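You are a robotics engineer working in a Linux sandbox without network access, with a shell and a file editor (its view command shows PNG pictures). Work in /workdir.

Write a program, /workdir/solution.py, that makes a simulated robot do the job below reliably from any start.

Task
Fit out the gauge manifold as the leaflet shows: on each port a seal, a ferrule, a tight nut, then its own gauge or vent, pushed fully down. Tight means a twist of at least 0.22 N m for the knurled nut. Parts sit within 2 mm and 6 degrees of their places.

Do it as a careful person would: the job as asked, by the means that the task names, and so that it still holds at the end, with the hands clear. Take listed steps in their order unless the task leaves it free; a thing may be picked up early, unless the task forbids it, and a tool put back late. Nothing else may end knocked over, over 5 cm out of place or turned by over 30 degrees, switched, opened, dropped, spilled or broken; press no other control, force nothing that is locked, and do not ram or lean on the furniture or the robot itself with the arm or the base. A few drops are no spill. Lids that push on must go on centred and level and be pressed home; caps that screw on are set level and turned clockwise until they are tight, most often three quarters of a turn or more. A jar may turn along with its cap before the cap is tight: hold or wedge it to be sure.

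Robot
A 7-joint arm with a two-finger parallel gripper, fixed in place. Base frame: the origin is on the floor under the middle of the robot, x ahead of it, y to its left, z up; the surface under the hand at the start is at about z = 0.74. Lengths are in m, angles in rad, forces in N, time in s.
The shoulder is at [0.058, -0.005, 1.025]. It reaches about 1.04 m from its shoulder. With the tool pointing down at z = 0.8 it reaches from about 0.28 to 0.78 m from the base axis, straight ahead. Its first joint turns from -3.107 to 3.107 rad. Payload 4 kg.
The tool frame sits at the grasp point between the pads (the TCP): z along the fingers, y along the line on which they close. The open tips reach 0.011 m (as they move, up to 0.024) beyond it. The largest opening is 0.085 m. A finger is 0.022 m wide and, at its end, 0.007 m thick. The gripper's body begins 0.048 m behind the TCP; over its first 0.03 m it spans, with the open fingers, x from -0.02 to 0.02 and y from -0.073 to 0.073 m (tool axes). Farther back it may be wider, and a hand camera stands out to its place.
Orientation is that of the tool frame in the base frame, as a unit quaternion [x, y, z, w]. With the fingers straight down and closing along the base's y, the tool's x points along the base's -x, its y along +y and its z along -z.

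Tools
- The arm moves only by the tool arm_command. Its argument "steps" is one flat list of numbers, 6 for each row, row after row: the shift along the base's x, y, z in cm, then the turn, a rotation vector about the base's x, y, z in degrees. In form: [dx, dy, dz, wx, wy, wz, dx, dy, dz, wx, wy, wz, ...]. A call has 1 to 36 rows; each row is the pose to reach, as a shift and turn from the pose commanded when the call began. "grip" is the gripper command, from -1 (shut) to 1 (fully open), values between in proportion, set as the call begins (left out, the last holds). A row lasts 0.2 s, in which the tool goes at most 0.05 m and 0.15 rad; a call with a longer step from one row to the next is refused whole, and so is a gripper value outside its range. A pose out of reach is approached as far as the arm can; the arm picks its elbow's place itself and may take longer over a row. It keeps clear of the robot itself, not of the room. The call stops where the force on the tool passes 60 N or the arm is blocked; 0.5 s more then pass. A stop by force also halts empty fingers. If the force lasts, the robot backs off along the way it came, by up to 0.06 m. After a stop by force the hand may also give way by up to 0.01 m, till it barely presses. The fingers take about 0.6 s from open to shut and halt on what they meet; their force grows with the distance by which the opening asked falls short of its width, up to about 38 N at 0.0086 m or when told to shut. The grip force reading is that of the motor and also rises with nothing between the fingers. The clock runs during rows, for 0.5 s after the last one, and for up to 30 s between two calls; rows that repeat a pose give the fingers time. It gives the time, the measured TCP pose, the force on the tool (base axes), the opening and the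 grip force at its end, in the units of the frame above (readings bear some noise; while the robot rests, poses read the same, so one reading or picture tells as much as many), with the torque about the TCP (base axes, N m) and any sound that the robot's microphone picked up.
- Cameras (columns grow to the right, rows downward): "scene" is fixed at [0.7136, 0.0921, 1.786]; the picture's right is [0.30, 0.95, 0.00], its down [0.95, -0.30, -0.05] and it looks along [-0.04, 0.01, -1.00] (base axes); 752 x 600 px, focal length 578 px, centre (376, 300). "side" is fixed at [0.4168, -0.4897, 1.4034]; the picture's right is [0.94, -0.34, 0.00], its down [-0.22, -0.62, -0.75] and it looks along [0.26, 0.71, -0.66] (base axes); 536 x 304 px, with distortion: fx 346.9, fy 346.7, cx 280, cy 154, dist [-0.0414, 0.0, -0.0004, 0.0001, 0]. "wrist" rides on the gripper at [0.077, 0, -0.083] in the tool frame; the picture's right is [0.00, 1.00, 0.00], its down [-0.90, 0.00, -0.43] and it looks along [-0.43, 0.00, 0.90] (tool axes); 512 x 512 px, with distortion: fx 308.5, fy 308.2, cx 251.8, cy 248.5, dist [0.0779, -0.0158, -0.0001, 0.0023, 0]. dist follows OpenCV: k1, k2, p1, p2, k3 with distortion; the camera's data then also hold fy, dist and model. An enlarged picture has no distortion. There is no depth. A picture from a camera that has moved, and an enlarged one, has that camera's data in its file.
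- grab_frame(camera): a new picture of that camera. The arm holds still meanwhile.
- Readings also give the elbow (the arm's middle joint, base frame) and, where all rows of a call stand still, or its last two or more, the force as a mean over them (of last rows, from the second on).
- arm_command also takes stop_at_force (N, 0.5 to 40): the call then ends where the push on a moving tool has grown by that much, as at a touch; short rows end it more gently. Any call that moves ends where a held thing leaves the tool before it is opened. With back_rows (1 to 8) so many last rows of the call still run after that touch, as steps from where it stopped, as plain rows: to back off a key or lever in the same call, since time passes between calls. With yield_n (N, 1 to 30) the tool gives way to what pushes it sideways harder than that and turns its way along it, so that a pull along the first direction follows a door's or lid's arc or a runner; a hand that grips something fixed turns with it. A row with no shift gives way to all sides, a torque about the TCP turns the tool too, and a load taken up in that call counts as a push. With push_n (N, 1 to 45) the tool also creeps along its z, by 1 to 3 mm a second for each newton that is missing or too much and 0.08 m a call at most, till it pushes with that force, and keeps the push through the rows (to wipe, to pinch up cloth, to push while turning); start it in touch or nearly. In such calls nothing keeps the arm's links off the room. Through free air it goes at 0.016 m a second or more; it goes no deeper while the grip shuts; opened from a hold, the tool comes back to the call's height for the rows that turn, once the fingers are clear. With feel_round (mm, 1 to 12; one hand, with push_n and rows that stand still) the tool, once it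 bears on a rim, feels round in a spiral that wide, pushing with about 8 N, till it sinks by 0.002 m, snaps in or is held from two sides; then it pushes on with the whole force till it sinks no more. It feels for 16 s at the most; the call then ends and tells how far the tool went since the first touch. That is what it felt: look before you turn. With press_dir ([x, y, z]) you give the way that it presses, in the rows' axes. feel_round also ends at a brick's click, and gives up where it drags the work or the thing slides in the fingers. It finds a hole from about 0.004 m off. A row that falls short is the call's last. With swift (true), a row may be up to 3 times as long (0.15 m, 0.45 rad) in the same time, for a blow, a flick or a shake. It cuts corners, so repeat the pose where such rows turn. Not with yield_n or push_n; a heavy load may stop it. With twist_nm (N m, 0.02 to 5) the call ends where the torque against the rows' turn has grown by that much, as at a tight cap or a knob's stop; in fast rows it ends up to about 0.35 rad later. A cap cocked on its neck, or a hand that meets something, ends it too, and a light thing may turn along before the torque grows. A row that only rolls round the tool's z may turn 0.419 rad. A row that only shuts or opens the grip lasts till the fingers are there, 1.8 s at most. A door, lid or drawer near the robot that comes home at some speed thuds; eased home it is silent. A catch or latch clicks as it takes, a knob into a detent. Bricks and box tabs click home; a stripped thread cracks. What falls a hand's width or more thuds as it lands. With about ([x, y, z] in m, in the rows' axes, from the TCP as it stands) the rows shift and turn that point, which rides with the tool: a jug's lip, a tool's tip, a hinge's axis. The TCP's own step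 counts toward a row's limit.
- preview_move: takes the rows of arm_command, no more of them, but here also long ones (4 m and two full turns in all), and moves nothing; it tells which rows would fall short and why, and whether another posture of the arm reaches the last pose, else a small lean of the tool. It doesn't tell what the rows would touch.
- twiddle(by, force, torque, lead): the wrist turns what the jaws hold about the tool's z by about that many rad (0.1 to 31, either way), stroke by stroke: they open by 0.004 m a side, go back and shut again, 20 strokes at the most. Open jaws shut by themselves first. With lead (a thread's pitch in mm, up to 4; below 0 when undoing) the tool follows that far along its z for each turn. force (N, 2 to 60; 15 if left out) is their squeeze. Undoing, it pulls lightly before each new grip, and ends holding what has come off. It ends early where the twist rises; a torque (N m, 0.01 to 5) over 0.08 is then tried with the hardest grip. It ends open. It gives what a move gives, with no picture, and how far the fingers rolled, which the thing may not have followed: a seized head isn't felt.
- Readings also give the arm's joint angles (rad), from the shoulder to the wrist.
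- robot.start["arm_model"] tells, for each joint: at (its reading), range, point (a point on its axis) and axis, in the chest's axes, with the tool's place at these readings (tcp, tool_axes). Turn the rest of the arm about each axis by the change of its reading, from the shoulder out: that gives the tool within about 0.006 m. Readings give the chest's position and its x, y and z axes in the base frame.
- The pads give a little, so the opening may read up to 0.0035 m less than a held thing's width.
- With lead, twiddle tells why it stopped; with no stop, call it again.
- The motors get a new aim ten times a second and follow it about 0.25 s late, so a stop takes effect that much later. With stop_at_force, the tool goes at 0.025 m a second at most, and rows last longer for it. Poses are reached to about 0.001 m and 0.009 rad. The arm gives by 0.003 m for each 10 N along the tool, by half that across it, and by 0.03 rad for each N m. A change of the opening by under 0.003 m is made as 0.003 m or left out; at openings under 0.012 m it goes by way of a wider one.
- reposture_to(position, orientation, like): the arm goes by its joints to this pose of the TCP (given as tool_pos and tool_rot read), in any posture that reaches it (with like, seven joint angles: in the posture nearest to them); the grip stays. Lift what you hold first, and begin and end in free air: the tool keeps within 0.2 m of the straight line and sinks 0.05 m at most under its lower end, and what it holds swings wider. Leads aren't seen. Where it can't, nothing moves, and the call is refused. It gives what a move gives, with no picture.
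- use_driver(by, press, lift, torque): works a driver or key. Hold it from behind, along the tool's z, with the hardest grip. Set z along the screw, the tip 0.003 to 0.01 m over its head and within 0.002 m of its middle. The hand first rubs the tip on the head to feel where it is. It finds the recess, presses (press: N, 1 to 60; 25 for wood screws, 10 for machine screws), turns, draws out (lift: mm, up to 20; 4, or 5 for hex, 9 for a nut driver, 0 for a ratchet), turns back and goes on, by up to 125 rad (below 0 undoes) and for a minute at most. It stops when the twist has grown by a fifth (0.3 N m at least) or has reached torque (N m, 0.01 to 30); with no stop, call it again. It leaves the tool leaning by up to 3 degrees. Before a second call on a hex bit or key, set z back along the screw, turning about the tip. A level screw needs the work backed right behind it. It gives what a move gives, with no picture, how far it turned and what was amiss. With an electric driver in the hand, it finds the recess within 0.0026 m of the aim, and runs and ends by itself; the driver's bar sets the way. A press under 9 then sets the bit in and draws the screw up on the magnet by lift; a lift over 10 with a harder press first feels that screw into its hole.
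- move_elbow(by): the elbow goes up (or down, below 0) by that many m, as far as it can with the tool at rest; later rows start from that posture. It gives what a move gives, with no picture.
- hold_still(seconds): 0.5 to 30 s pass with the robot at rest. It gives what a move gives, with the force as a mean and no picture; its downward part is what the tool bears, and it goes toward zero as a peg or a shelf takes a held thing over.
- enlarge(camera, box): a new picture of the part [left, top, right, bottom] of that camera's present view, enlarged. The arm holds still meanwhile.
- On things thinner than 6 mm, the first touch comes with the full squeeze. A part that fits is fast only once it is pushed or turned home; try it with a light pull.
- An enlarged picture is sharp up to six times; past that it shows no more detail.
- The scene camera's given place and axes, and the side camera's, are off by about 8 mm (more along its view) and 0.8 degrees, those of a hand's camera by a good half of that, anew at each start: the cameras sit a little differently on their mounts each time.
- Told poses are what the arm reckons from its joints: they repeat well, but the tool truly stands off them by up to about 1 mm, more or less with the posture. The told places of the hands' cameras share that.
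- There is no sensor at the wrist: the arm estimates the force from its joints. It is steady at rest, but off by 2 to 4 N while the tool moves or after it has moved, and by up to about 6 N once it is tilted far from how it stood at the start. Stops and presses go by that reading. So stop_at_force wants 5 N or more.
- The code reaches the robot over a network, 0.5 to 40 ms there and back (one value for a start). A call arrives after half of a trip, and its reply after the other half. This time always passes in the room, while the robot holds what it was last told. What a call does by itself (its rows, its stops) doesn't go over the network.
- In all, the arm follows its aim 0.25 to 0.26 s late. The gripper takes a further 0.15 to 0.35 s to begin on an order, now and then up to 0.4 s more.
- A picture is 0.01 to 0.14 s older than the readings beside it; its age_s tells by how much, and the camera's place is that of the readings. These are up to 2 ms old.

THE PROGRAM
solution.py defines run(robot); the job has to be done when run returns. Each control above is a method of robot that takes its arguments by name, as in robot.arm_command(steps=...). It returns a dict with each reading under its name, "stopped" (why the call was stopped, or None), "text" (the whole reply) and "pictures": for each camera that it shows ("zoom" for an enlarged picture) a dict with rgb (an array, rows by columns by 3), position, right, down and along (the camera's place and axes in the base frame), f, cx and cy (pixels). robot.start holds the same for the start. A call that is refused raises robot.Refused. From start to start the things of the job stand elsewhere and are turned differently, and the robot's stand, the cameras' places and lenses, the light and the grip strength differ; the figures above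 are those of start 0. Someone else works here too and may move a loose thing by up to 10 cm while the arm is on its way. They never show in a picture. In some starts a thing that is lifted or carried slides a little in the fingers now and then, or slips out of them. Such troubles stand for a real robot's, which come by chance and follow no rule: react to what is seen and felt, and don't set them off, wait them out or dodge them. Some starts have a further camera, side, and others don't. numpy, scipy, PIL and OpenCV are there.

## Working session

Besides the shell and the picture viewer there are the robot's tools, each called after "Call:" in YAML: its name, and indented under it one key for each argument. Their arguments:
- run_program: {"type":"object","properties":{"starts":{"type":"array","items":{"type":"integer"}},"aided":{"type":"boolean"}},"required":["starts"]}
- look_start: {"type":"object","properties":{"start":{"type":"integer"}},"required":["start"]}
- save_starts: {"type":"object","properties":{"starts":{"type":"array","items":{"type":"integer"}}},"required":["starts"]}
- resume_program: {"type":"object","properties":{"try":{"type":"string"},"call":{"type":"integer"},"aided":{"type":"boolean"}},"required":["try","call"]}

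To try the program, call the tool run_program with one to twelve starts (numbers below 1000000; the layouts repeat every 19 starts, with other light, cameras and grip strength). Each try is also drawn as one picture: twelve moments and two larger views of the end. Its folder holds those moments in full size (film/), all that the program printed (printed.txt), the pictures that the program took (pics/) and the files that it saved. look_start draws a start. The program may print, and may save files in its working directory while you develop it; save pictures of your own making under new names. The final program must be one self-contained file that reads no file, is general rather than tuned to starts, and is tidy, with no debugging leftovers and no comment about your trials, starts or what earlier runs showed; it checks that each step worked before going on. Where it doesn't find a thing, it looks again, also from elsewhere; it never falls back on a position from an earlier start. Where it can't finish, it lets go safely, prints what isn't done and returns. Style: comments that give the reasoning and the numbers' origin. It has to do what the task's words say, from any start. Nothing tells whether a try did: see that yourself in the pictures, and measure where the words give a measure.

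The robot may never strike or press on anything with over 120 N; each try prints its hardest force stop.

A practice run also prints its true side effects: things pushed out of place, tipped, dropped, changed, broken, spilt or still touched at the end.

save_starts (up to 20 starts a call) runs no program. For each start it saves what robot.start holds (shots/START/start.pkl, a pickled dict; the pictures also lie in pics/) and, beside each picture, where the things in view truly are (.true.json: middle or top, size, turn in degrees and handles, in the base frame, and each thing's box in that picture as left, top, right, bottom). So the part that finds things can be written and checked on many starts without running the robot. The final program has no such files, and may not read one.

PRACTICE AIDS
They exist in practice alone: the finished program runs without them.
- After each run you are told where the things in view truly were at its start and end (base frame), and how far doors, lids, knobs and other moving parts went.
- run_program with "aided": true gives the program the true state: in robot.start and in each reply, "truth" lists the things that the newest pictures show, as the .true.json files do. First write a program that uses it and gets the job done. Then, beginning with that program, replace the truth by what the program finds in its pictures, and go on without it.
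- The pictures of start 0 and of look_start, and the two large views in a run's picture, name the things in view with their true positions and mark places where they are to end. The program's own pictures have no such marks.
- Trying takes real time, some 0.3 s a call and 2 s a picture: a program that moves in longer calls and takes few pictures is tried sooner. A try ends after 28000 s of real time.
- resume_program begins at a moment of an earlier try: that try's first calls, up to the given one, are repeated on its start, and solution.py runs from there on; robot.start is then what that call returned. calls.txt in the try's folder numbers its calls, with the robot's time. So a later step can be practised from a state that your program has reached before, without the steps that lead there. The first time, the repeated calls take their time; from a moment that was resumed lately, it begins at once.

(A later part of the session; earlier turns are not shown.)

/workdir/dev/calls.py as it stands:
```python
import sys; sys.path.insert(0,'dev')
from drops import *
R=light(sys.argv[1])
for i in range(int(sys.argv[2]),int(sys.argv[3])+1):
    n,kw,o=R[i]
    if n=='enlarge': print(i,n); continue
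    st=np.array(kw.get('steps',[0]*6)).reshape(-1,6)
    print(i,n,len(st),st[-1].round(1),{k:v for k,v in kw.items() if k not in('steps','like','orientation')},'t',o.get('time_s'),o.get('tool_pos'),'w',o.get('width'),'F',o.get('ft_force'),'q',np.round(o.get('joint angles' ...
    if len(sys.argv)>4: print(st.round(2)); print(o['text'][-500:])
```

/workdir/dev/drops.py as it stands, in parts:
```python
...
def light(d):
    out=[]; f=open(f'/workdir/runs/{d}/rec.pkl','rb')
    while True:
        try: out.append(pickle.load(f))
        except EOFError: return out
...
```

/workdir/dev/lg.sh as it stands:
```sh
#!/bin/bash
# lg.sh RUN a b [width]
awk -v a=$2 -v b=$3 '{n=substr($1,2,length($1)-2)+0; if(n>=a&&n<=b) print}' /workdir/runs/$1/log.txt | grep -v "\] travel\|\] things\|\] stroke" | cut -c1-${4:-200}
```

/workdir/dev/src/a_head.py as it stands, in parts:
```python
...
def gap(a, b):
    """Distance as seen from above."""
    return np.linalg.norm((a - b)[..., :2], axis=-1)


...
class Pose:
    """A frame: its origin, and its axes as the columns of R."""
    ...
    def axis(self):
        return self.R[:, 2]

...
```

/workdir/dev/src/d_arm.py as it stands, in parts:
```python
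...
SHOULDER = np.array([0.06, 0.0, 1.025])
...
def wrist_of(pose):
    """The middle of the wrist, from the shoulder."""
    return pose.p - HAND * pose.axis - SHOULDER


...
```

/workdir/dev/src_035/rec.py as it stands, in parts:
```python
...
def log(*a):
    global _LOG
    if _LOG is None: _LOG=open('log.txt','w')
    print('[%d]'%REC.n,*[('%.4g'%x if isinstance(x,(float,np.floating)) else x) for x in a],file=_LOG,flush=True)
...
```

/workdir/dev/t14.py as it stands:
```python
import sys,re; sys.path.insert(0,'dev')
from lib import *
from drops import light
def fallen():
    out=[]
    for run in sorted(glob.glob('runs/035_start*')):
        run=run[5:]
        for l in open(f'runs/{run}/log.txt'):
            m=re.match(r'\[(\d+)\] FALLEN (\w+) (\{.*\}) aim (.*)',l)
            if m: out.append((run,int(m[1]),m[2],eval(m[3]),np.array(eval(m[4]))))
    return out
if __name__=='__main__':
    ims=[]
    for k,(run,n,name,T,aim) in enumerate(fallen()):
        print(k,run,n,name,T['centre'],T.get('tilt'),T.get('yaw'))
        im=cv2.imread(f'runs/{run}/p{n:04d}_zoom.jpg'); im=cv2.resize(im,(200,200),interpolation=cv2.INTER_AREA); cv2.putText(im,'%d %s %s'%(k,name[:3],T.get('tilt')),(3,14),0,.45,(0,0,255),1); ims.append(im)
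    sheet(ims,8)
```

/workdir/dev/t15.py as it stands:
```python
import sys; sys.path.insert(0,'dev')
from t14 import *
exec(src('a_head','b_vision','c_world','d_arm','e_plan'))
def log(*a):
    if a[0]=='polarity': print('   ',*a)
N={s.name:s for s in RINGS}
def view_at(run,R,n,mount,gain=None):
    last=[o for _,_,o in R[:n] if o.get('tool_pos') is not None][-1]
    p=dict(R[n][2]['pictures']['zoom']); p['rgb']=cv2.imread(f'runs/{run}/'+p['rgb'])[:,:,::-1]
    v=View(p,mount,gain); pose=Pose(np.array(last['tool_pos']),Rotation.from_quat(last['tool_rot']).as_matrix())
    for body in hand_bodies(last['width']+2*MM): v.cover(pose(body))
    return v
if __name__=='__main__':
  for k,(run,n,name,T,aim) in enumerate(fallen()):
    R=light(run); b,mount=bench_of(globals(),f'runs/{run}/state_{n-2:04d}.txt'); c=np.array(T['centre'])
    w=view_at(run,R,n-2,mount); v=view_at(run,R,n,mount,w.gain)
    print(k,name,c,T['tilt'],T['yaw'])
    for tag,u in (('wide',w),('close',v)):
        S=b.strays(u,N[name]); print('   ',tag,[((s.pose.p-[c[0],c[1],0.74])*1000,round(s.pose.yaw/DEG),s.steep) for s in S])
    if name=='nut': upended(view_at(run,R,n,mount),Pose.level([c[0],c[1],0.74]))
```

View /workdir/v/a.png

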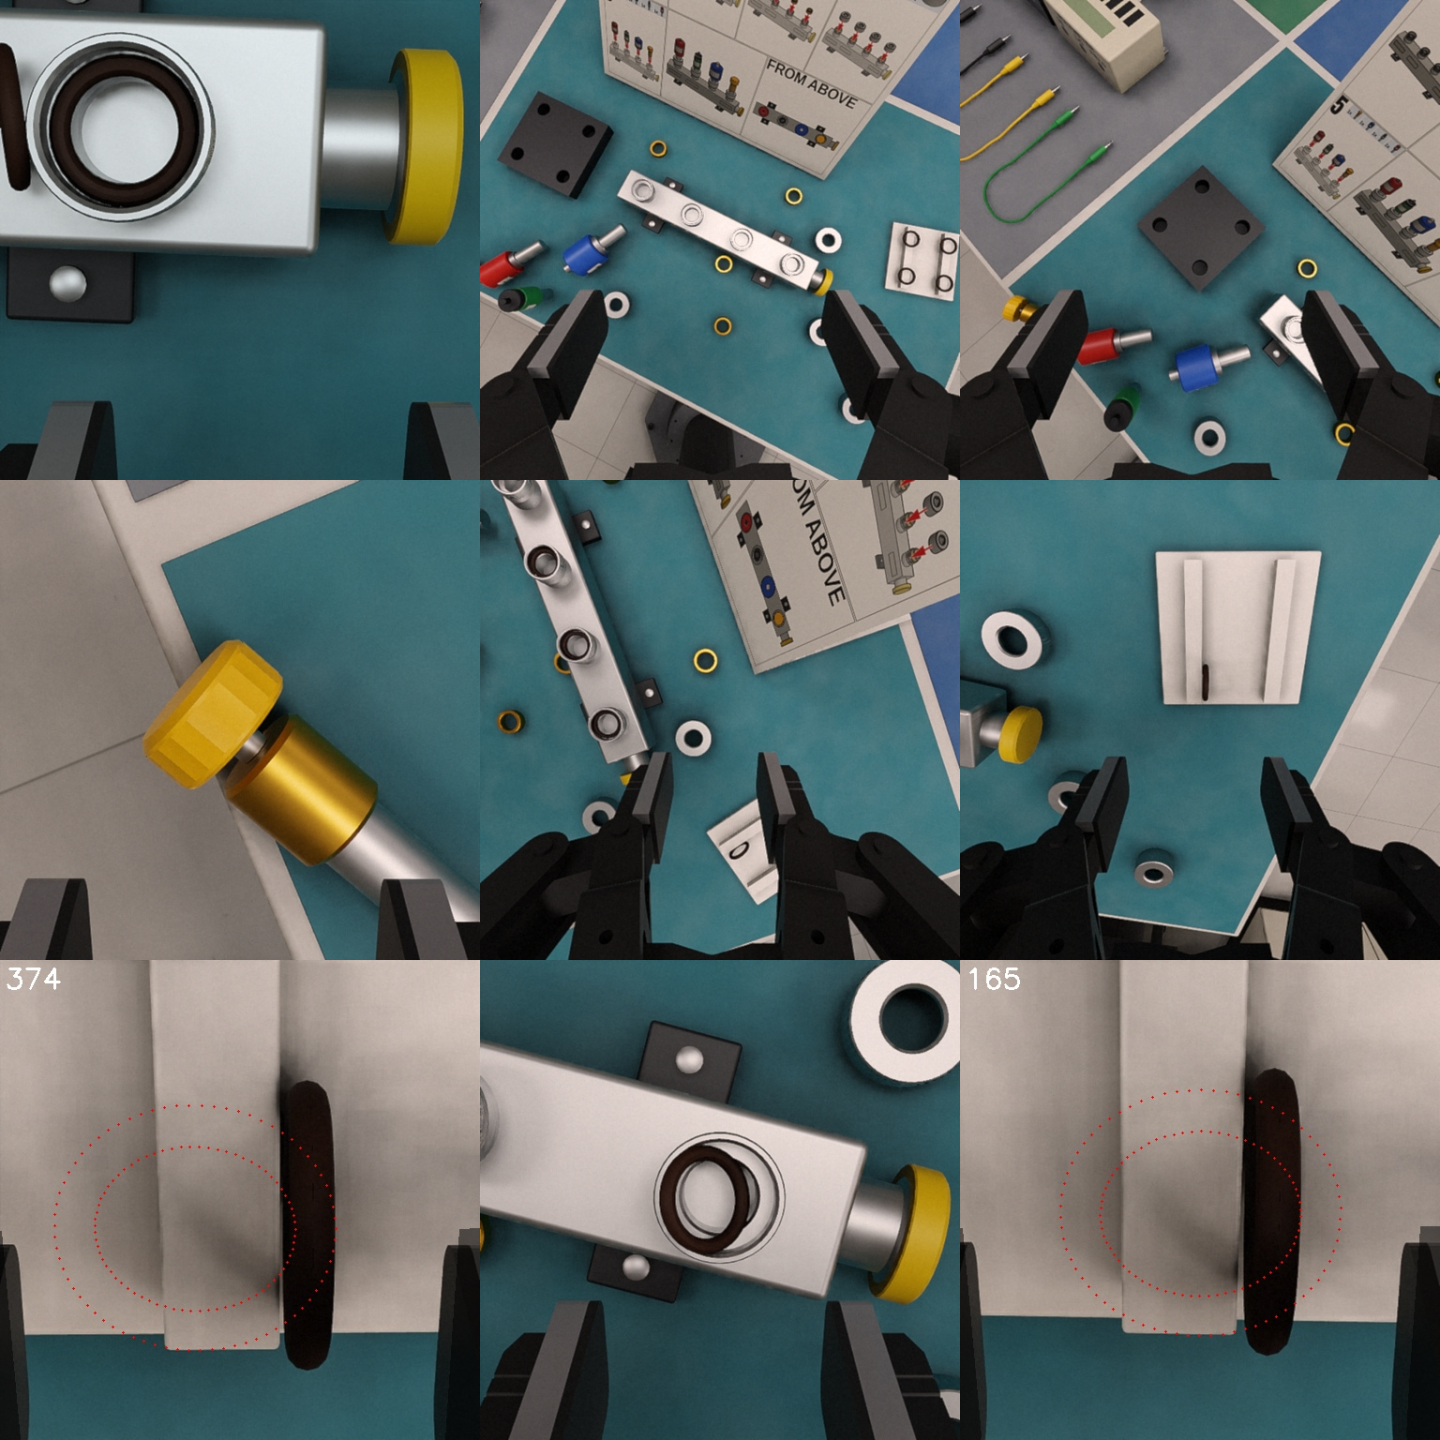

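```bash
cd /workdir; awk '{n=substr($1,2,length($1)-2)+0; if((n>=134&&n<=150)||(n>=189&&n<=212)) print}' runs/036_start56/log.txt | grep -v "\] travel" | sed 's/nut([^)]*) *//g; s/ferrule([^)]*) *//g' | cut -c1-250; echo; dev/lg.sh 036_start47 630 670; python3 dev/calls.py 036_start47 643 652; grep -h "resync" runs/036_*/log.txt | wc -l;  grep -B2 -A2 -h "resync" runs/036_start4[2358]/log.txt | cut -c1-140 | head -60
```

```text
[134] things seal(0.708 -0.107 1.04) thermal(0.877 0.399 0.89) cold ca(0.563 0.198 0.90) vent fi(0.722 0.138 0.93) thermoc(0.716 0.549 0.62) seal(0.542 0.192 0.99)
[134] search [] []
[134] plan seal [ 0.7082 -0.107   0.7569] tilt 0 higher 0 room 9.768 8.506 cost 1.363
[136] things thermal(0.877 0.399 0.89) cold ca(0.563 0.198 0.90) vent fi(0.722 0.138 0.93) thermoc(0.716 0.549 0.62) seal(0.542 0.192 0.99) seal(0.712 -0.108 0.80)
[136] plan seal [ 0.7119 -0.1083  0.7569] tilt 0 higher 0 room 9.768 8.506 cost 1.121
[138] measure seal [ 0.7124 -0.1083  0.7549] [ 0.4688 -0.0625  0.    ] 1.006 
[139] descend [ 0.63    0.2221 -0.2898] [-0.6  0.4 -0.1] 
[140] grip 0.0039 0 [-0.8  0.4  2. ]
[140] TROUBLE the fingers missed the seal
[144] things thermal(0.877 0.399 0.89) cold ca(0.563 0.198 0.90) vent fi(0.722 0.138 0.93) thermoc(0.716 0.549 0.62) seal(0.542 0.192 0.99) seal(0.714 -0.099 1.17)
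[146] strays seal []
[146] TROUBLE there is no seal where one seemed to be
[148] things thermal(0.877 0.399 0.89) cold ca(0.563 0.198 0.90) vent fi(0.722 0.138 0.93) thermoc(0.716 0.549 0.62) seal(0.542 0.192 0.99) seal(0.714 -0.099 1.21)
[148] set aside cold cathode gauge [0.563  0.1979 0.7949] [ 0.485  -0.0494  0.7399] False
[148] plan cold cathode gauge [0.563  0.1979 0.7949] tilt 0 higher 0 room 43 72.6 cost 0.1264
[150] things thermal(0.877 0.399 0.89) vent fi(0.722 0.138 0.93) thermoc(0.716 0.549 0.62) seal(0.542 0.192 0.99) seal(0.714 -0.099 1.21) cold ca(0.563 0.198 0.94) 
[150] plan cold cathode gauge [0.5632 0.1977 0.7949] tilt 0 higher 0 room 43 73.68 cost 0.009095
[189] seal 1 0
[189] inspect seal [0. 0. 0.]
[189] ===== seal 3
[191] strays seal []
[191] TROUBLE there is no seal where one seemed to be
[193] things thermal(0.877 0.399 0.89) thermoc(0.716 0.549 0.62) cold ca(0.485 -0.049 0.00) vent fi(0.721 0.137 0.95) seal(0.713 -0.100 1.14)
[195] strays seal []
[195] TROUBLE there is no seal where one seemed to be
[197] things thermal(0.877 0.399 0.89) thermoc(0.716 0.549 0.62) cold ca(0.485 -0.049 0.00) vent fi(0.721 0.137 0.95) seal(0.714 -0.100 1.21)
[199] strays seal []
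[199] TROUBLE there is no seal where one seemed to be
[201] things thermal(0.877 0.399 0.89) thermoc(0.716 0.549 0.62) cold ca(0.485 -0.049 0.00) vent fi(0.721 0.137 0.95) seal(0.714 -0.100 1.19)
[203] strays seal [(array([ 0.6808, -0.0875,  0.7399]), -11, np.True_), (array([ 0.7149, -0.099 ,  0.7456]), -155, np.False_)]
[203] righting seal [ 0.7149 -0.099   0.7456] steep False flip False rise 0 [0.    0.007 0.   ] tilt 65 0 seat [0.5446 0.4707 0.7399]
[206] descend [0.3829 0.1244 0.1717] [-0.5  2.7  1.5] 
[207] pinch 0.0129 35.9 [-0.1  2.7  0.6]
[209] STOP [ 136.2014 -380.7536    1.9781] 36 [ 0.04  1.22 -0.19  0.32 -0.12  2.05  0.39] [ 0.07  1.19  0.    0.38 -0.28  2.03  0.44] [0.7, -0.7, -0.7] time_s: 321.8
[209] TROUBLE the arm fell short
[210] STOP [ 47.9811 -89.705    4.2784] 25 [ 1.18  1.32  0.48  0.47  0.4   1.79 -1.48] [ 1.08  1.32  0.    0.45  0.82  1.87 -1.57] [-0.1, 1.2, 0.5] stopped in row 20: the held thing left the tool; the commanded pose is
[211] TROUBLE the seal has slipped out

[633] colour 0.9987
[633] inspect thermal gauge [ 0.225   0.15   -0.0625]
[635] resync True [0.4076 0.2435 6.7033]
[636] resync False [0.5076 0.3435 6.7033]
[637] descend [0.7076 0.3435 6.6033] [-1.6  0.6 17.3] 
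[637] push 0.6033
[638] resync True [ -1.2924  -0.4565 -12.8967]
[639] resync False [ -1.2924  -0.4565 -12.9967]
[640] ===== cold cathode gauge 1
[640] plan cold cathode gauge [0.8696 0.4395 0.7951] tilt 40 higher 0 room 49.89 12.58 cost 1.649
[642] plan cold cathode gauge [0.8696 0.4406 0.7951] tilt 40 higher 0 room 50.84 12.58 cost 1.54
[644] measure cold cathode gauge [0.8695 0.4403 0.7401] [-0.1562 -0.3437  0.    ] 3.587 0.9185
[645] descend [ 0.261   0.193  -0.2876] [2.3 0.5 2.7] 
[646] grip 0.0496 27.4 [1.2 0.1 2.8]
[647] STOP [ -6.909   -3.2559 -61.5876] 34 [ 0.46  1.16 -0.12  0.59  0.12  0.75 -0.01] [ 0.49  1.16  0.    0.6  -0.03  0.75  0.04] [2.5, 0.2, -2.8] stopped in row 34: the arm was blocked; the commande
[647] TROUBLE stopped in row 34: the arm was blocked; the commanded pose is now the measured one
[648] STOP [ 4.3106  2.4001 35.1   ] 26 [-0.72  0.76 -0.78  1.42 -0.23  0.86  1.36] [-0.3   0.63  0.    1.44 -0.83  1.07  1.77] [2.0, -1.9, -1.3] time_s: 1205.8
[648] TROUBLE the arm fell short
[650] hold cold cathode gauge w 0.0493 [ 0.31  0.58 -0.38] 4 | [-5.56  0.79 -3.22] pitch 3.125 4.045 tilt 39.99 TRUE [-0.4 -0.   0.3] tilt 1
[652] descend [-0.3454 -0.625   0.5167] [ 1.  -1.8  1.4] 
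[657] plan cold cathode gauge [ 0.4851 -0.1297  0.7951] tilt 0 higher 0 room 157 12.2 cost 0.04595
[659] plan cold cathode gauge [ 0.4845 -0.1299  0.7951] tilt 0 higher 0 room 157.5 12.2 cost 0.01492
[661] measure cold cathode gauge [ 0.4853 -0.1299  0.7401] [ 0.7656 -0.0312  0.    ] 2.241 0.7075
[662] descend [ 0.3886 -0.2804 -0.1529] [0.5 0.8 1.5] 
[663] grip 0.0496 27.3 [0.7 0.8 1.5]
[666] hold cold cathode gauge w 0.0496 [ 0.45  0.06 -0.54] 2.197 | [ 0.79  0.05 -0.5 ] pitch -0.2344 2.224 tilt -0.2583 TRUE [ 0.8 -0.2  0. ] tilt 0
[667] port 1 nut [-0.15    0.2625  0.    ] 2.906
[669] descend [0.1817 0.0463 2.5613] [0.4 0.  2.2] 
[669] short -0.4387
643 arm_command 7 [ 2.5  1.5 -7.8  0.  -0.   0. ] {'grip': 0.5529411764705883} t 1186.8 [0.8631, 0.4364, 0.8716] w 0.0661 F [0.6, 0.7, 1.8] q [ 0.47  1.29 -0.13  0.4   0.12  0.76  0.  ] 
644 enlarge
645 arm_command 19 [-0.  -0.  -4.5  0.  -0.   0. ] {'stop_at_force': 7} t 1191.2 [0.8634, 0.4368, 0.8265] w 0.0661 F [2.3, 0.5, 2.7] q [ 0.47  1.33 -0.12  0.44  0.12  0.68  0.  ] 
646 arm_command 1 [0 0 0 0 0 0] {'grip': -0.03529411764705881} t 1192.3 [0.8635, 0.4368, 0.827] w 0.0496 F [1.2, 0.1, 2.8] q [ 0.46  1.33 -0.13  0.44  0.12  0.67  0.01] 
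647 arm_command 34 [-2.5 -1.4 12.3  0.1  0.  -0. ] {} t 1200.1 [0.8318, 0.4195, 0.8882] w 0.0493 F [2.5, 0.2, -2.8] q [ 0.46  1.16 -0.12  0.59  0.12  0.75 -0.01] stopped in row 34: the arm was blocked; the commanded pose i
648 arm_command 26 [-17.3 -39.8   6.2   2.2  -2.7  30.6] {} t 1205.8 [0.6627, 0.0242, 0.9851] w 0.0493 F [2.0, -1.9, -1.3] q [-0.72  0.76 -0.78  1.42 -0.23  0.86  1.36] 
649 arm_command 13 [-18.9 -18.8  -3.5  -1.7   0.6   9.9] {} t 1209.1 [0.4734, -0.1639, 0.9496] w 0.0493 F [0.7, -0.6, -2.0] q [-1.29  0.77 -0.85  1.58 -0.14  1.16  1.85] 
650 enlarge
651 arm_command 8 [ 0.9  2.7 -7.8  0.1  0.2 -0.4] {} t 1211.5 [0.4824, -0.1368, 0.8719] w 0.0493 F [1.8, -0.3, -3.2] q [-1.23  0.88 -0.81  1.7  -0.11  0.93  1.87] 
652 arm_command 22 [ 0.   0.  -4.6  0.   0.   0. ] {'stop_at_force': 7} t 1216.4 [0.4823, -0.137, 0.8269] w 0.0493 F [1.0, -1.8, 1.4] q [-1.21  0.96 -0.78  1.72 -0.08  0.84  1.91] 
103
[557] inspect cold cathode gauge [-0.175   0.5    -0.1875]
[558] travel 0.125 err [ 0.0834 -0.5958 -0.9351] q [-0.2   0.66 -0.61  1.29  0.38  1.3  -0.28] [ 0.14  0.58  0.    1.31 -0.    1.25  0.  ]
[559] resync True [ 1.0834 -0.0958  6.4649]
[560] resync False [ 1.0834 -0.0958  6.4649]
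[561] descend [-0.0166 -0.1958  5.9649] [-1.4 -0.2 20.2] 
[561] push -0.03512
[562] resync True [-0.5166  0.0042 -7.7351]
[563] resync False [-0.5166 -0.0958 -7.8351]
[564] ===== vent fitting 0
[564] plan vent fitting [0.4906 0.0519 0.7861] tilt 0 higher 0 room 12.98 12.69 cost 0.05192
--
[581] inspect vent fitting [ 0.225 -0.125  0.   ]
[582] travel 0.125 err [-0.4227 -0.0708 -0.5351] q [-0.34  0.66 -0.58  1.35  0.36  1.24 -0.27] [-0.02  0.58  0.    1.36 -0.    1.2   0.  ]
[583] resync True [0.2773 0.6292 5.9649]
[584] resync False [0.2773 0.6292 5.9649]
[585] descend [0.3773 0.8292 5.9649] [-4.9 -0.3 20.2] 
[585] push -0.03512
[586] resync True [ -0.1227  -1.2708 -12.0351]
[587] resync False [ -0.1227  -1.2708 -12.1351]
[588] ===== thermal gauge 3
[588] plan thermal gauge [0.3828 0.37   0.7941] tilt 0 higher 0 room 73.12 45.77 cost 0.1644
--
[635] inspect thermocouple gauge [0.35   0.     0.8125]
[636] travel 0.125 err [ 0.4644  0.2042 -1.4351] q [-0.04  0.71 -0.63  1.23  0.41  1.32 -0.29] [ 0.28  0.62  0.    1.24 -0.    1.27 -0.  ]
[637] resync True [0.8644 0.5042 6.1649]
[638] resync False [0.8644 0.3042 6.1649]
[639] descend [0.9644 0.8042 6.1649] [ 0.2  0.6 19.3] 
[639] push 0.1649
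[640] resync True [ -1.7356  -0.9958 -13.0351]
[641] resync False [ -1.8356  -0.9958 -13.2351]
[643] travel 0.125 err [0.1    0.     0.1176] q [-0.03  0.68 -0.64  1.11  0.38  1.47 -0.26] [ 0.28  0.6   0.    1.13 -0.    1.42  0.  ]
--
[534] inspect cold cathode gauge [ 0.075 -0.6   -0.875]
[535] travel 0.125 err [-0.9329 -0.3154 -0.4803] q [ 0.23  0.83 -0.33  0.87  0.24  1.47 -0.12] [0.36 0.81 0.   0.88 0.   1.45 0.  ]
[536] resync True [-0.2329  0.2846  6.2197]
[537] resync False [-0.2329  0.2846  6.2197]
[538] descend [0.4671 0.2846 6.3197] [-3.7 -0.1 17.7] 
[538] push 0.3197
[539] resync True [ -0.7329  -0.7154 -12.0803]
[540] resync False [ -0.7329  -0.7154 -12.1803]
[541] ===== vent fitting 0
[541] plan vent fitting [0.4212 0.3226 0.7861] tilt 0 higher 0 room 35.3 12.43 cost 0.08296
--
[558] inspect vent fitting [-0.25   -0.375  -0.0625]
[559] travel 0.125 err [ 0.4221  0.4595 -0.3803] q [ 0.09  0.78 -0.32  1.04  0.22  1.36 -0.13] [ 0.24  0.75  0.    1.05  0.    1.34 -0.  ]
[560] resync True [0.9221 0.2595 6.2197]
[561] resync False [0.9221 0.2595 6.2197]
[562] descend [0.6221 0.3595 6.1197] [-2.3 -1.4 18.4] 
[562] push 0.1197
[563] resync True [ -1.2779  -0.5405 -12.4803]
[564] resync False [ -1.2779  -0.5405 -12.5803]
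[565] ===== thermal gauge 3
[565] plan thermal gauge [0.4998 0.3136 0.7941] tilt 10 higher 0 room 72 44.7 cost 0.3186
--
[582] inspect thermal gauge [ 0.05    0.25   -0.3125]
[583] travel 0.125 err [-0.6679 -0.2654 -0.0803] q [ 0.57  1.16 -0.21  0.15  0.2   1.83 -0.02] [ 0.58  1.06  0.    0.38  0.    1.7  -0.  ]
[584] resync True [0.6321 0.6346 6.4197]
[585] resync False [0.6321 0.6346 6.4197]
[586] descend [0.3321 0.2346 6.3197] [-1.8 -1.5 13.1] 
[586] push 0.3197
```

```bash
cd /workdir; cat > dev/t18.py <<'E'
import sys; sys.path.insert(0,'dev')
from t15 import *
for run in sorted(glob.glob('runs/029*')+glob.glob('runs/03[1-6]_start*')):
    run=run[5:]
    if not os.path.exists(f'runs/{run}/rec.pkl'): continue
    R=light(run); last=None
    for i,(n,kw,o) in enumerate(R):
        if n=='arm_command' and last and 'tool_pos' in o and len(kw['steps'])>6:
            P=Pose(np.array(last['tool_pos']),Rotation.from_quat(last['tool_rot']).as_matrix()); st=np.array(kw['steps']).reshape(-1,6)
            if gap(P.p,SHOULDER)>0.8 and st[-1,2]>3 and len(R[i-1][1].get('steps',[]))==6:
                err=np.array(o['tool_pos'])-P.p-st[-1,:3]/100
                print(run,i,'r %.3f wrist %.3f tilt %.0f w %.0f rows %d dt %.1f'%(gap(P.p,SHOULDER),gap(wrist_of(P),0),np.degrees(np.arccos(-P.axis[2])),last['width']*1000,len(st),o['time_s']-last['time_s']),'q',np.round(last['joint angles'][1:4],2),'dq %.2f'%(o['joint angles'][1]-last['joint angles'][1]),'err',(err*1000).round(0),(o['stopped'] or '')[:40])
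        if o.get('tool_pos') is not None: last=o
E
python3 dev/t18.py
```

```text
029_start1 487 r 0.897 wrist 0.698 tilt 50 w 32 rows 10 dt 2.5 q [1.31 0.02 0.64] dq -0.24 err [ 0. -0. -0.] 
034_start29 197 r 0.865 wrist 0.700 tilt 50 w 27 rows 9 dt 2.3 q [1.42 0.57 0.62] dq -0.26 err [-1.  0.  0.] 
034_start29 410 r 0.837 wrist 0.684 tilt 30 w 34 rows 10 dt 2.5 q [ 1.17 -0.24  0.72] dq -0.17 err [-0.  0. -1.] 
034_start30 452 r 0.812 wrist 0.708 tilt 20 w 34 rows 9 dt 2.3 q [ 1.27 -0.58  0.45] dq -0.16 err [ 1. -0. -1.] 
034_start32 458 r 0.846 wrist 0.691 tilt 30 w 49 rows 9 dt 3.1 q [ 1.19 -0.1   0.67] dq -0.17 err [0. 0. 1.] 
034_start33 185 r 0.827 wrist 0.709 tilt 30 w 27 rows 9 dt 2.3 q [ 1.34 -0.22  0.53] dq -0.20 err [-1. -0. -0.] 
034_start35 448 r 0.822 wrist 0.668 tilt 30 w 33 rows 9 dt 2.3 q [ 1.11 -0.23  0.83] dq -0.17 err [-0. -0. -1.] 
034_start37 153 r 0.851 wrist 0.707 tilt 30 w 27 rows 9 dt 2.3 q [ 1.32 -0.06  0.55] dq -0.22 err [ 0.  0. -0.] 
034_start37 530 r 0.901 wrist 0.703 tilt 40 w 40 rows 10 dt 2.5 q [ 1.27 -0.22  0.58] dq -0.22 err [-0. -1.  0.] 
034_start37 576 r 0.850 wrist 0.695 tilt 30 w 32 rows 9 dt 2.3 q [ 1.22 -0.28  0.64] dq -0.17 err [-1.  0. -0.] 
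034_start38 484 r 0.843 wrist 0.688 tilt 30 w 34 rows 10 dt 2.5 q [ 1.18 -0.22  0.68] dq -0.16 err [0. 0. 0.] 
034_start38 504 r 0.917 wrist 0.715 tilt 50 w 50 rows 10 dt 3.0 q [1.37 0.28 0.48] dq -0.14 err [  -8.  -13. -103.] stopped in row 10: the arm was blocked; 
034_start39 448 r 0.897 wrist 0.704 tilt 40 w 32 rows 9 dt 2.3 q [ 1.34 -0.68  0.56] dq -0.21 err [-0.  0. -0.] 
034_start40 411 r 0.895 wrist 0.706 tilt 40 w 40 rows 10 dt 2.5 q [ 1.28 -0.16  0.55] dq -0.21 err [-1.  0. -0.] 
034_start40 451 r 0.971 wrist 0.714 tilt 58 w 49 rows 10 dt 3.0 q [ 1.42 -0.11  0.47] dq -0.21 err [ -12.  -10. -104.] stopped in row 10: the arm was blocked; 
035_start33 170 r 0.826 wrist 0.709 tilt 30 w 27 rows 9 dt 2.3 q [ 1.33 -0.2   0.53] dq -0.20 err [ 0.  0. -0.] 
035_start38 34 r 0.917 wrist 0.716 tilt 50 w 50 rows 26 dt 5.7 q [1.37 0.12 0.46] dq -0.25 err [  0.  -2. -12.] 
036_start43 192 r 0.876 wrist 0.721 tilt 30 w 27 rows 31 dt 6.8 q [ 1.42 -0.53  0.38] dq -0.23 err [ 0. -0.  1.] 
036_start43 197 r 0.848 wrist 0.694 tilt 30 w 36 rows 6 dt 1.7 q [ 1.19 -0.59  0.54] dq -0.10 err [-0.  0. -0.] 
036_start43 222 r 0.903 wrist 0.720 tilt 40 w 27 rows 36 dt 7.7 q [ 1.44 -0.33  0.39] dq -0.26 err [ 1.  0. -0.] 
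036_start43 241 r 0.847 wrist 0.718 tilt 30 w 36 rows 14 dt 3.4 q [ 1.45 -0.87  0.41] dq -0.21 err [-1. -0. -0.] 
036_start43 250 r 0.839 wrist 0.714 tilt 30 w 27 rows 12 dt 3.0 q [ 1.45 -0.9   0.46] dq -0.20 err [-0. -0. -0.] 
036_start44 871 r 0.926 wrist 0.717 tilt 50 w 50 rows 36 dt 7.7 q [1.38 0.26 0.45] dq -0.23 err [ -2.  -0. -15.] 
036_start45 579 r 0.871 wrist 0.691 tilt 40 w 34 rows 25 dt 5.5 q [1.21 0.07 0.69] dq -0.20 err [-0.  0. -1.] 
036_start45 603 r 0.947 wrist 0.715 tilt 50 w 32 rows 36 dt 7.7 q [1.38 0.12 0.47] dq -0.26 err [-0.  0.  0.] 
036_start47 647 r 0.915 wrist 0.716 tilt 40 w 50 rows 34 dt 7.8 q [ 1.33 -0.13  0.44] dq -0.17 err [ -7.  -3. -62.] stopped in row 34: the arm was blocked; 
036_start48 271 r 0.864 wrist 0.697 tilt 50 w 27 rows 25 dt 5.5 q [1.4  0.38 0.64] dq -0.26 err [0. 0. 0.] 
036_start48 444 r 0.809 wrist 0.707 tilt 20 w 41 rows 10 dt 2.5 q [ 1.35 -0.63  0.53] dq -0.17 err [0. 0. 0.] 
036_start48 605 r 0.837 wrist 0.684 tilt 30 w 34 rows 11 dt 2.7 q [ 1.15 -0.08  0.72] dq -0.17 err [-0. -0. -0.] 
036_start49 1092 r 0.812 wrist 0.706 tilt 20 w 34 rows 10 dt 2.5 q [1.24 0.59 0.51] dq -0.15 err [-0. -0.  0.] 
036_start56 994 r 0.936 wrist 0.710 tilt 58 w 11 rows 36 dt 7.9 q [1.58 0.93 0.46] dq -0.23 err [-0.  0. -2.] 
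036_start59 745 r 0.894 wrist 0.704 tilt 40 w 40 rows 32 dt 6.9 q [ 1.28 -0.25  0.57] dq -0.20 err [-0.  0. -0.] 
036_start59 765 r 0.969 wrist 0.712 tilt 58 w 49 rows 36 dt 8.2 q [1.41 0.09 0.5 ] dq -0.15 err [ -11.  -11. -101.] stopped in row 36: the arm was blocked; 
```

```bash
cd /workdir; cp -r dev/src dev/src_036; python3 dev/calls.py 034_start40 449 456; cat > solution.py <<'E'
import numpy as np
def run(robot):
    o=robot.hold_still(seconds=0.5); p0=np.array(o['tool_pos']); t0=o['time_s']
    inward=-(p0-[0.06,0,0])*[1,1,0]; inward/=np.linalg.norm(inward)
    cmd=p0.copy()
    def show(o,tag): 
        p=np.array(o['tool_pos']); print(tag,'t %.1f in %.1f up %.1f err'%(o['time_s']-t0,(p-p0)@inward*1000,(p-p0)[2]*1000),((p-cmd)*1000).round(1),np.round(o['joint angles'][1:4],3),o['ft_force'],(o['stopped'] or '')[:40]); return p
    for k in range(14):
        d=np.array([0,0,0.008]) if k<1 else inward*0.01+[0,0,0.008]
        cmd=cmd+d
        o=robot.arm_command(steps=[float(x) for s in (0.33,0.67,1) for x in (*(d*100*s),0,0,0)]); p=show(o,k)
        if o['stopped']: cmd=p
        for w in range(4):
            if np.linalg.norm(p-cmd)<0.003: break
            o=robot.arm_command(steps=[0]*60); p=show(o,'  wait')
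            if o['stopped']: cmd=p
E
```

```text
449 arm_command 19 [ 0.1  0.1 -4.5 -0.   0.   0.1] {'stop_at_force': 7} t 922.8 [0.8003, 0.6288, 0.8247] w 0.066 F [-0.5, 0.4, 1.4] q [ 0.75  1.43 -0.1   0.46  0.86  0.35  2.27] 
450 arm_command 1 [0 0 0 0 0 0] {'grip': -0.03529411764705881} t 924.5 [0.8006, 0.6284, 0.8249] w 0.0493 F [-1.0, -0.3, 2.6] q [ 0.74  1.42 -0.11  0.47  0.86  0.34  2.28] 
451 arm_command 10 [-3.9 -2.3 12.3 -0.   0.  -0. ] {} t 927.5 [0.7499, 0.5961, 0.8438] w 0.0493 F [-0.2, -0.3, -5.1] q [ 0.76  1.21 -0.08  0.81  0.88  0.35  2.21] stopped in row 10: the arm was blocked; the commanded pose i
452 arm_command 18 [ -9.8 -42.9  10.4   2.8  -6.3 -39.8] {} t 932.4 [0.6537, 0.1674, 0.9487] w 0.0493 F [-0.5, 0.3, -3.9] q [ 1.38  1.07  1.43  2.04  1.05 -0.4   1.09] 
453 enlarge
454 enlarge
455 arm_command 7 [-2.8  0.5 -2.2 -0.1  0.1 -0.3] {} t 934.8 [0.6261, 0.1725, 0.9265] w 0.0493 F [0.5, 0.8, -3.4] q [ 1.44  1.14  1.44  2.12  0.95 -0.44  1.13] 
456 arm_command 31 [ 0.   0.  -4.8  0.   0.   0. ] {'stop_at_force': 7} t 942.1 [0.6261, 0.1721, 0.8802] w 0.0493 F [-0.4, -0.4, 0.4] q [ 1.43  1.3   1.41  2.13  0.79 -0.52  1.14] stopped in row 31: the force on the tool changed by as much 
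```

Call:
resume_program:
  try: "034_start40"
  call: 450

```text
start 40: the program ran to its end; ended at 977 s after 28 calls; force stops 0; side effects: vm cathode is still touched; picture: runs/037_start40/film.png
truly, at the start (base frame, m): rubber seal middle [0.702, -0.128, 0.757], turned -98.0 degrees; brass ferrule middle [0.422, 0.264, 0.745], turned 147.0 degrees; thermal gauge middle [0.691, 0.646, 0.794], turned 3.0 degrees; rubber seal middle [0.711, -0.069, 0.757], turned -98.0 degrees; brass ferrule middle [0.572, -0.065, 0.745], turned 161.0 degrees; thermocouple gauge middle [0.518, 0.265, 0.793], turned 33.0 degrees; rubber seal middle [0.643, -0.12, 0.757], turned -98.0 degrees; brass ferrule middle [0.468, 0.203, 0.745], turned 25.0 degrees; cold cathode gauge middle [0.809, 0.632, 0.795], turned 105.0 degrees; rubber seal middle [0.651, -0.06, 0.757], turned -98.0 degrees; brass ferrule middle [0.553, 0.412, 0.745], turned 172.0 degrees; vent fitting middle [0.542, 0.216, 0.754], turned 111.0 degrees; knurled nut middle [0.58, 0.026, 0.749], turned 101.0 degrees; knurled nut middle [0.726, 0.014, 0.749], turned 23.0 degrees; knurled nut middle [0.495, 0.12, 0.749], turned 173.0 degrees; knurled nut middle [0.542, -0.195, 0.749], turned 93.0 degrees
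truly, at the end (base frame, m): rubber seal middle [0.635, 0.33, 0.81], turned -69.0 degrees; brass ferrule middle [0.635, 0.33, 0.817], turned 147.0 degrees; thermal gauge middle [0.635, 0.33, 0.85], turned -37.0 degrees; rubber seal middle [0.635, 0.17, 0.81], turned -88.0 degrees; brass ferrule middle [0.635, 0.17, 0.817], turned 161.0 degrees; thermocouple gauge middle [0.635, 0.25, 0.849], turned 27.0 degrees; rubber seal middle [0.635, 0.25, 0.81], turned -80.0 degrees; brass ferrule middle [0.635, 0.25, 0.817], turned 26.0 degrees; cold cathode gauge middle [0.704, 0.543, 0.875], turned 106.0 degrees; rubber seal middle [0.635, 0.09, 0.81], turned -101.0 degrees; brass ferrule middle [0.635, 0.09, 0.817], turned 163.0 degrees; vent fitting middle [0.635, 0.09, 0.842], turned 68.0 degrees; knurled nut middle [0.635, 0.09, 0.817], turned 132.0 degrees; knurled nut middle [0.635, 0.17, 0.817], turned 21.0 degrees; knurled nut middle [0.635, 0.25, 0.817], turned 144.0 degrees; knurled nut middle [0.635, 0.33, 0.817], turned 77.0 degrees
0 t 1.2 in 1.4 up 0.3 err [-1.1 -0.9 -7.7] [ 1.421 -0.124  0.471] [-0.7, -0.1, -1.5] 
  wait t 3.7 in 1.4 up 0.3 err [-1.4 -0.5 -7.7] [ 1.421 -0.12   0.471] [-0.1, -0.7, -1.9] 
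  wait t 6.2 in 1.4 up 0.3 err [-1.4 -0.5 -7.7] [ 1.421 -0.12   0.471] [-0.2, -0.7, -1.9] 
  wait t 8.7 in 1.4 up 0.2 err [-1.4 -0.5 -7.8] [ 1.421 -0.12   0.471] [0.1, -0.6, -2.0] 
  wait t 11.2 in 1.4 up 0.2 err [-1.4 -0.5 -7.8] [ 1.421 -0.12   0.471] [-0.1, -0.5, -1.9] 
1 t 12.4 in 12.6 up 0.2 err [ -2.3  -1.3 -15.8] [ 1.368 -0.052  0.585] [0.3, 0.1, -1.8] 
  wait t 14.9 in 12.9 up 0.3 err [ -2.4  -1.6 -15.7] [ 1.368 -0.054  0.585] [0.0, 0.4, -2.1] 
  wait t 17.5 in 12.9 up 0.3 err [ -2.4  -1.6 -15.7] [ 1.368 -0.054  0.585] [-0.2, 0.3, -2.2] 
  wait t 20.0 in 12.9 up 0.2 err [ -2.4  -1.6 -15.8] [ 1.368 -0.054  0.585] [0.0, 0.4, -2.0] 
  wait t 22.5 in 12.9 up 0.2 err [ -2.4  -1.6 -15.8] [ 1.368 -0.054  0.585] [-0.2, 0.3, -2.1] 
2 t 23.6 in 24.5 up 0.5 err [ -3.3  -3.  -23.5] [1.326 0.005 0.677] [0.1, 0.7, -3.5] 
  wait t 26.1 in 24.3 up 0.5 err [ -3.1  -3.  -23.5] [1.326 0.003 0.675] [0.0, 0.5, -3.2] 
  wait t 28.6 in 24.3 up 0.5 err [ -3.1  -3.  -23.5] [1.326 0.003 0.675] [0.1, 0.5, -3.2] 
  wait t 31.1 in 24.3 up 0.5 err [ -3.1  -3.  -23.5] [1.326 0.003 0.675] [0.3, 0.5, -3.2] 
  wait t 33.6 in 24.3 up 0.5 err [ -3.1  -3.  -23.5] [1.326 0.003 0.675] [0.3, 0.5, -3.2] 
3 t 35.3 in 35.8 up 0.7 err [ -4.1  -4.1 -31.3] [1.288 0.058 0.757] [0.5, -1.0, -3.6] stopped in row 3: the arm was blocked; t
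4 t 36.4 in 47.9 up 1.3 err [-1.4 -1.6 -7.4] [1.253 0.117 0.836] [0.5, -0.6, -4.2] 
  wait t 39.6 in 46.1 up 9.7 err [-0.8  0.4  1. ] [1.244 0.11  0.834] [0.5, -0.9, -4.4] 
5 t 41.5 in 56.0 up 17.3 err [-0.8  0.6  0.6] [1.206 0.164 0.902] [-1.2, -0.2, -3.9] 
6 t 43.4 in 66.7 up 23.6 err [-0.7 -0.5 -1.1] [1.173 0.22  0.969] [-0.5, -0.8, -3.4] 
7 t 44.5 in 76.9 up 32.2 err [-0.8 -0.7 -0.5] [1.138 0.271 1.03 ] [0.4, 0.4, -4.2] 
8 t 45.6 in 86.1 up 40.8 err [ 0.  -0.6  0.1] [1.108 0.312 1.084] [0.0, -0.1, -4.6] 
9 t 46.9 in 95.8 up 48.3 err [ 0.2 -0.2 -0.4] [1.08  0.354 1.134] [-0.9, 0.1, -5.0] 
10 t 48.0 in 106.4 up 56.1 err [-0.6 -0.2 -0.6] [1.052 0.396 1.189] [-0.2, 0.5, -4.6] 
11 t 49.1 in 115.9 up 65.1 err [-0.1 -0.   0.4] [1.025 0.428 1.234] [0.8, -0.1, -4.3] 
12 t 50.2 in 125.9 up 73.3 err [-0.5  0.4  0.6] [0.997 0.457 1.278] [0.1, -0.7, -3.3] 
13 t 51.3 in 136.2 up 80.7 err [-0.2 -0.3 -0. ] [0.972 0.49  1.325] [1.2, -0.1, -3.7]
```

```bash
cd /workdir; cat > dev/t19.py <<'E'
import sys; sys.path.insert(0,'dev')
from drops import *
errs=[]
for run in sorted(glob.glob('runs/029*')+glob.glob('runs/03[1-6]_start*')):
    run=run[5:]
    if not os.path.exists(f'runs/{run}/rec.pkl'): continue
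    R=light(run)
    for i,(n,kw,o) in enumerate(R):
        if 'feel_round' in kw and 'tool_pos' in o:
            p=np.array(o['tool_pos']); j=i+1
            while j<len(R) and (len(R[j][1].get('steps',[]))<=6): j+=1
            if j==len(R) or 'tool_pos' not in R[j][2]: continue
            st=np.array(R[j][1]['steps']).reshape(-1,6)
            print(run,i,kw['push_n'],o['ft_force'],'next',j-i,((np.array(R[j][2]['tool_pos'])-p-st[-1,:3]/100)*1000).round(1),(o['stopped'] or 'None')[:150])
    for l in open(f'runs/{run}/log.txt'):
        if '] travel' in l: errs.append(np.linalg.norm([float(x) for x in l.split('[')[2].split(']')[0].split()]))
print(np.percentile(errs,[50,90,99,99.9]),len(errs))
E
python3 dev/t19.py
```

```text
029_start1 453 10 [-0.3, -2.0, 6.1] next 1 [ 0.   0.1 -2. ] None
034_start29 416 10 [2.6, 1.8, -1.3] next 1 [-0.1  0.1  3.1] stopped in row 2: it sank and bears again, or is held from two sides; the commanded pose is now the measured one
034_start30 108 10 [1.8, 8.1, 10.5] next 1 [0.  0.  3.7] None
034_start30 163 10 [-2.3, 3.2, 11.4] next 1 [-0.1  0.2  4.3] None
034_start30 165 10 [0.0, 4.0, 11.6] next 1 [0.  0.  4.2] None
034_start30 465 30 [-0.4, -0.2, 0.5] next 1 [-0.   0.5 -0.1] stopped in row 2: it sank and bears again, or is held from two sides; the commanded pose is now the measured one
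034_start31 344 10 [0.9, -0.6, -0.4] next 1 [0.8 0.7 5.1] stopped in row 2: it sank and bears again, or is held from two sides; the commanded pose is now the measured one
034_start31 346 10 [1.6, -0.7, 1.2] next 1 [ 0.1  0.1 -0.1] stopped in row 2: it sank and bears again, or is held from two sides; the commanded pose is now the measured one
034_start33 155 10 [0.5, -0.1, 1.6] next 1 [0.3 0.1 4. ] stopped in row 2: it sank and bears again, or is held from two sides; the commanded pose is now the measured one
034_start33 191 10 [-0.2, 0.3, 1.5] next 1 [0.  0.  4.6] stopped in row 2: it sank and bears again, or is held from two sides; the commanded pose is now the measured one
034_start33 193 10 [-2.0, -0.7, 12.6] next 1 [0.1 0.  3.1] None
034_start33 505 30 [-1.2, -1.4, 8.0] next 1 [-0.1  0.3 -6.1] None
034_start33 511 30 [-1.5, -1.5, 8.3] next 1 [-1.1  0.6 -6.7] None
034_start33 530 10 [0.8, 1.4, 1.1] next 1 [-0.1  0.   1.4] stopped in row 2: it sank and bears again, or is held from two sides; the commanded pose is now the measured one
034_start33 559 30 [-0.9, -0.2, 8.3] next 1 [ 0.3  0.5 -5.7] None
034_start34 386 10 [13.0, 11.3, 4.1] next 1 [-0.1  0.   1.2] None
034_start36 386 10 [-1.6, -0.1, 2.5] next 1 [0.  0.  1.1] stopped in row 2: it sank and bears again, or is held from two sides; the commanded pose is now the measured one
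034_start40 393 10 [-2.4, 6.9, 5.5] next 1 [-0.1  0.   1.5] None
036_start50 613 10 [0.6, 2.8, -0.6] next 1 [ 0.3 -0.6  0.3] stopped in row 2: it sank and bears again, or is held from two sides; the commanded pose is now the measured one
036_start50 620 10 [-2.0, 4.1, 8.5] next 1 [-0.3 -1.5 -5.2] None
036_start59 737 30 [-0.6, -0.5, 1.0] next 1 [-0.3  0.5  0.2] stopped in row 2: the force on the tool passed its limit at 60 N (the readings are from after the stop); the commanded pose is now the measured one
[0.583 0.987 1.591 4.621] 4645
```

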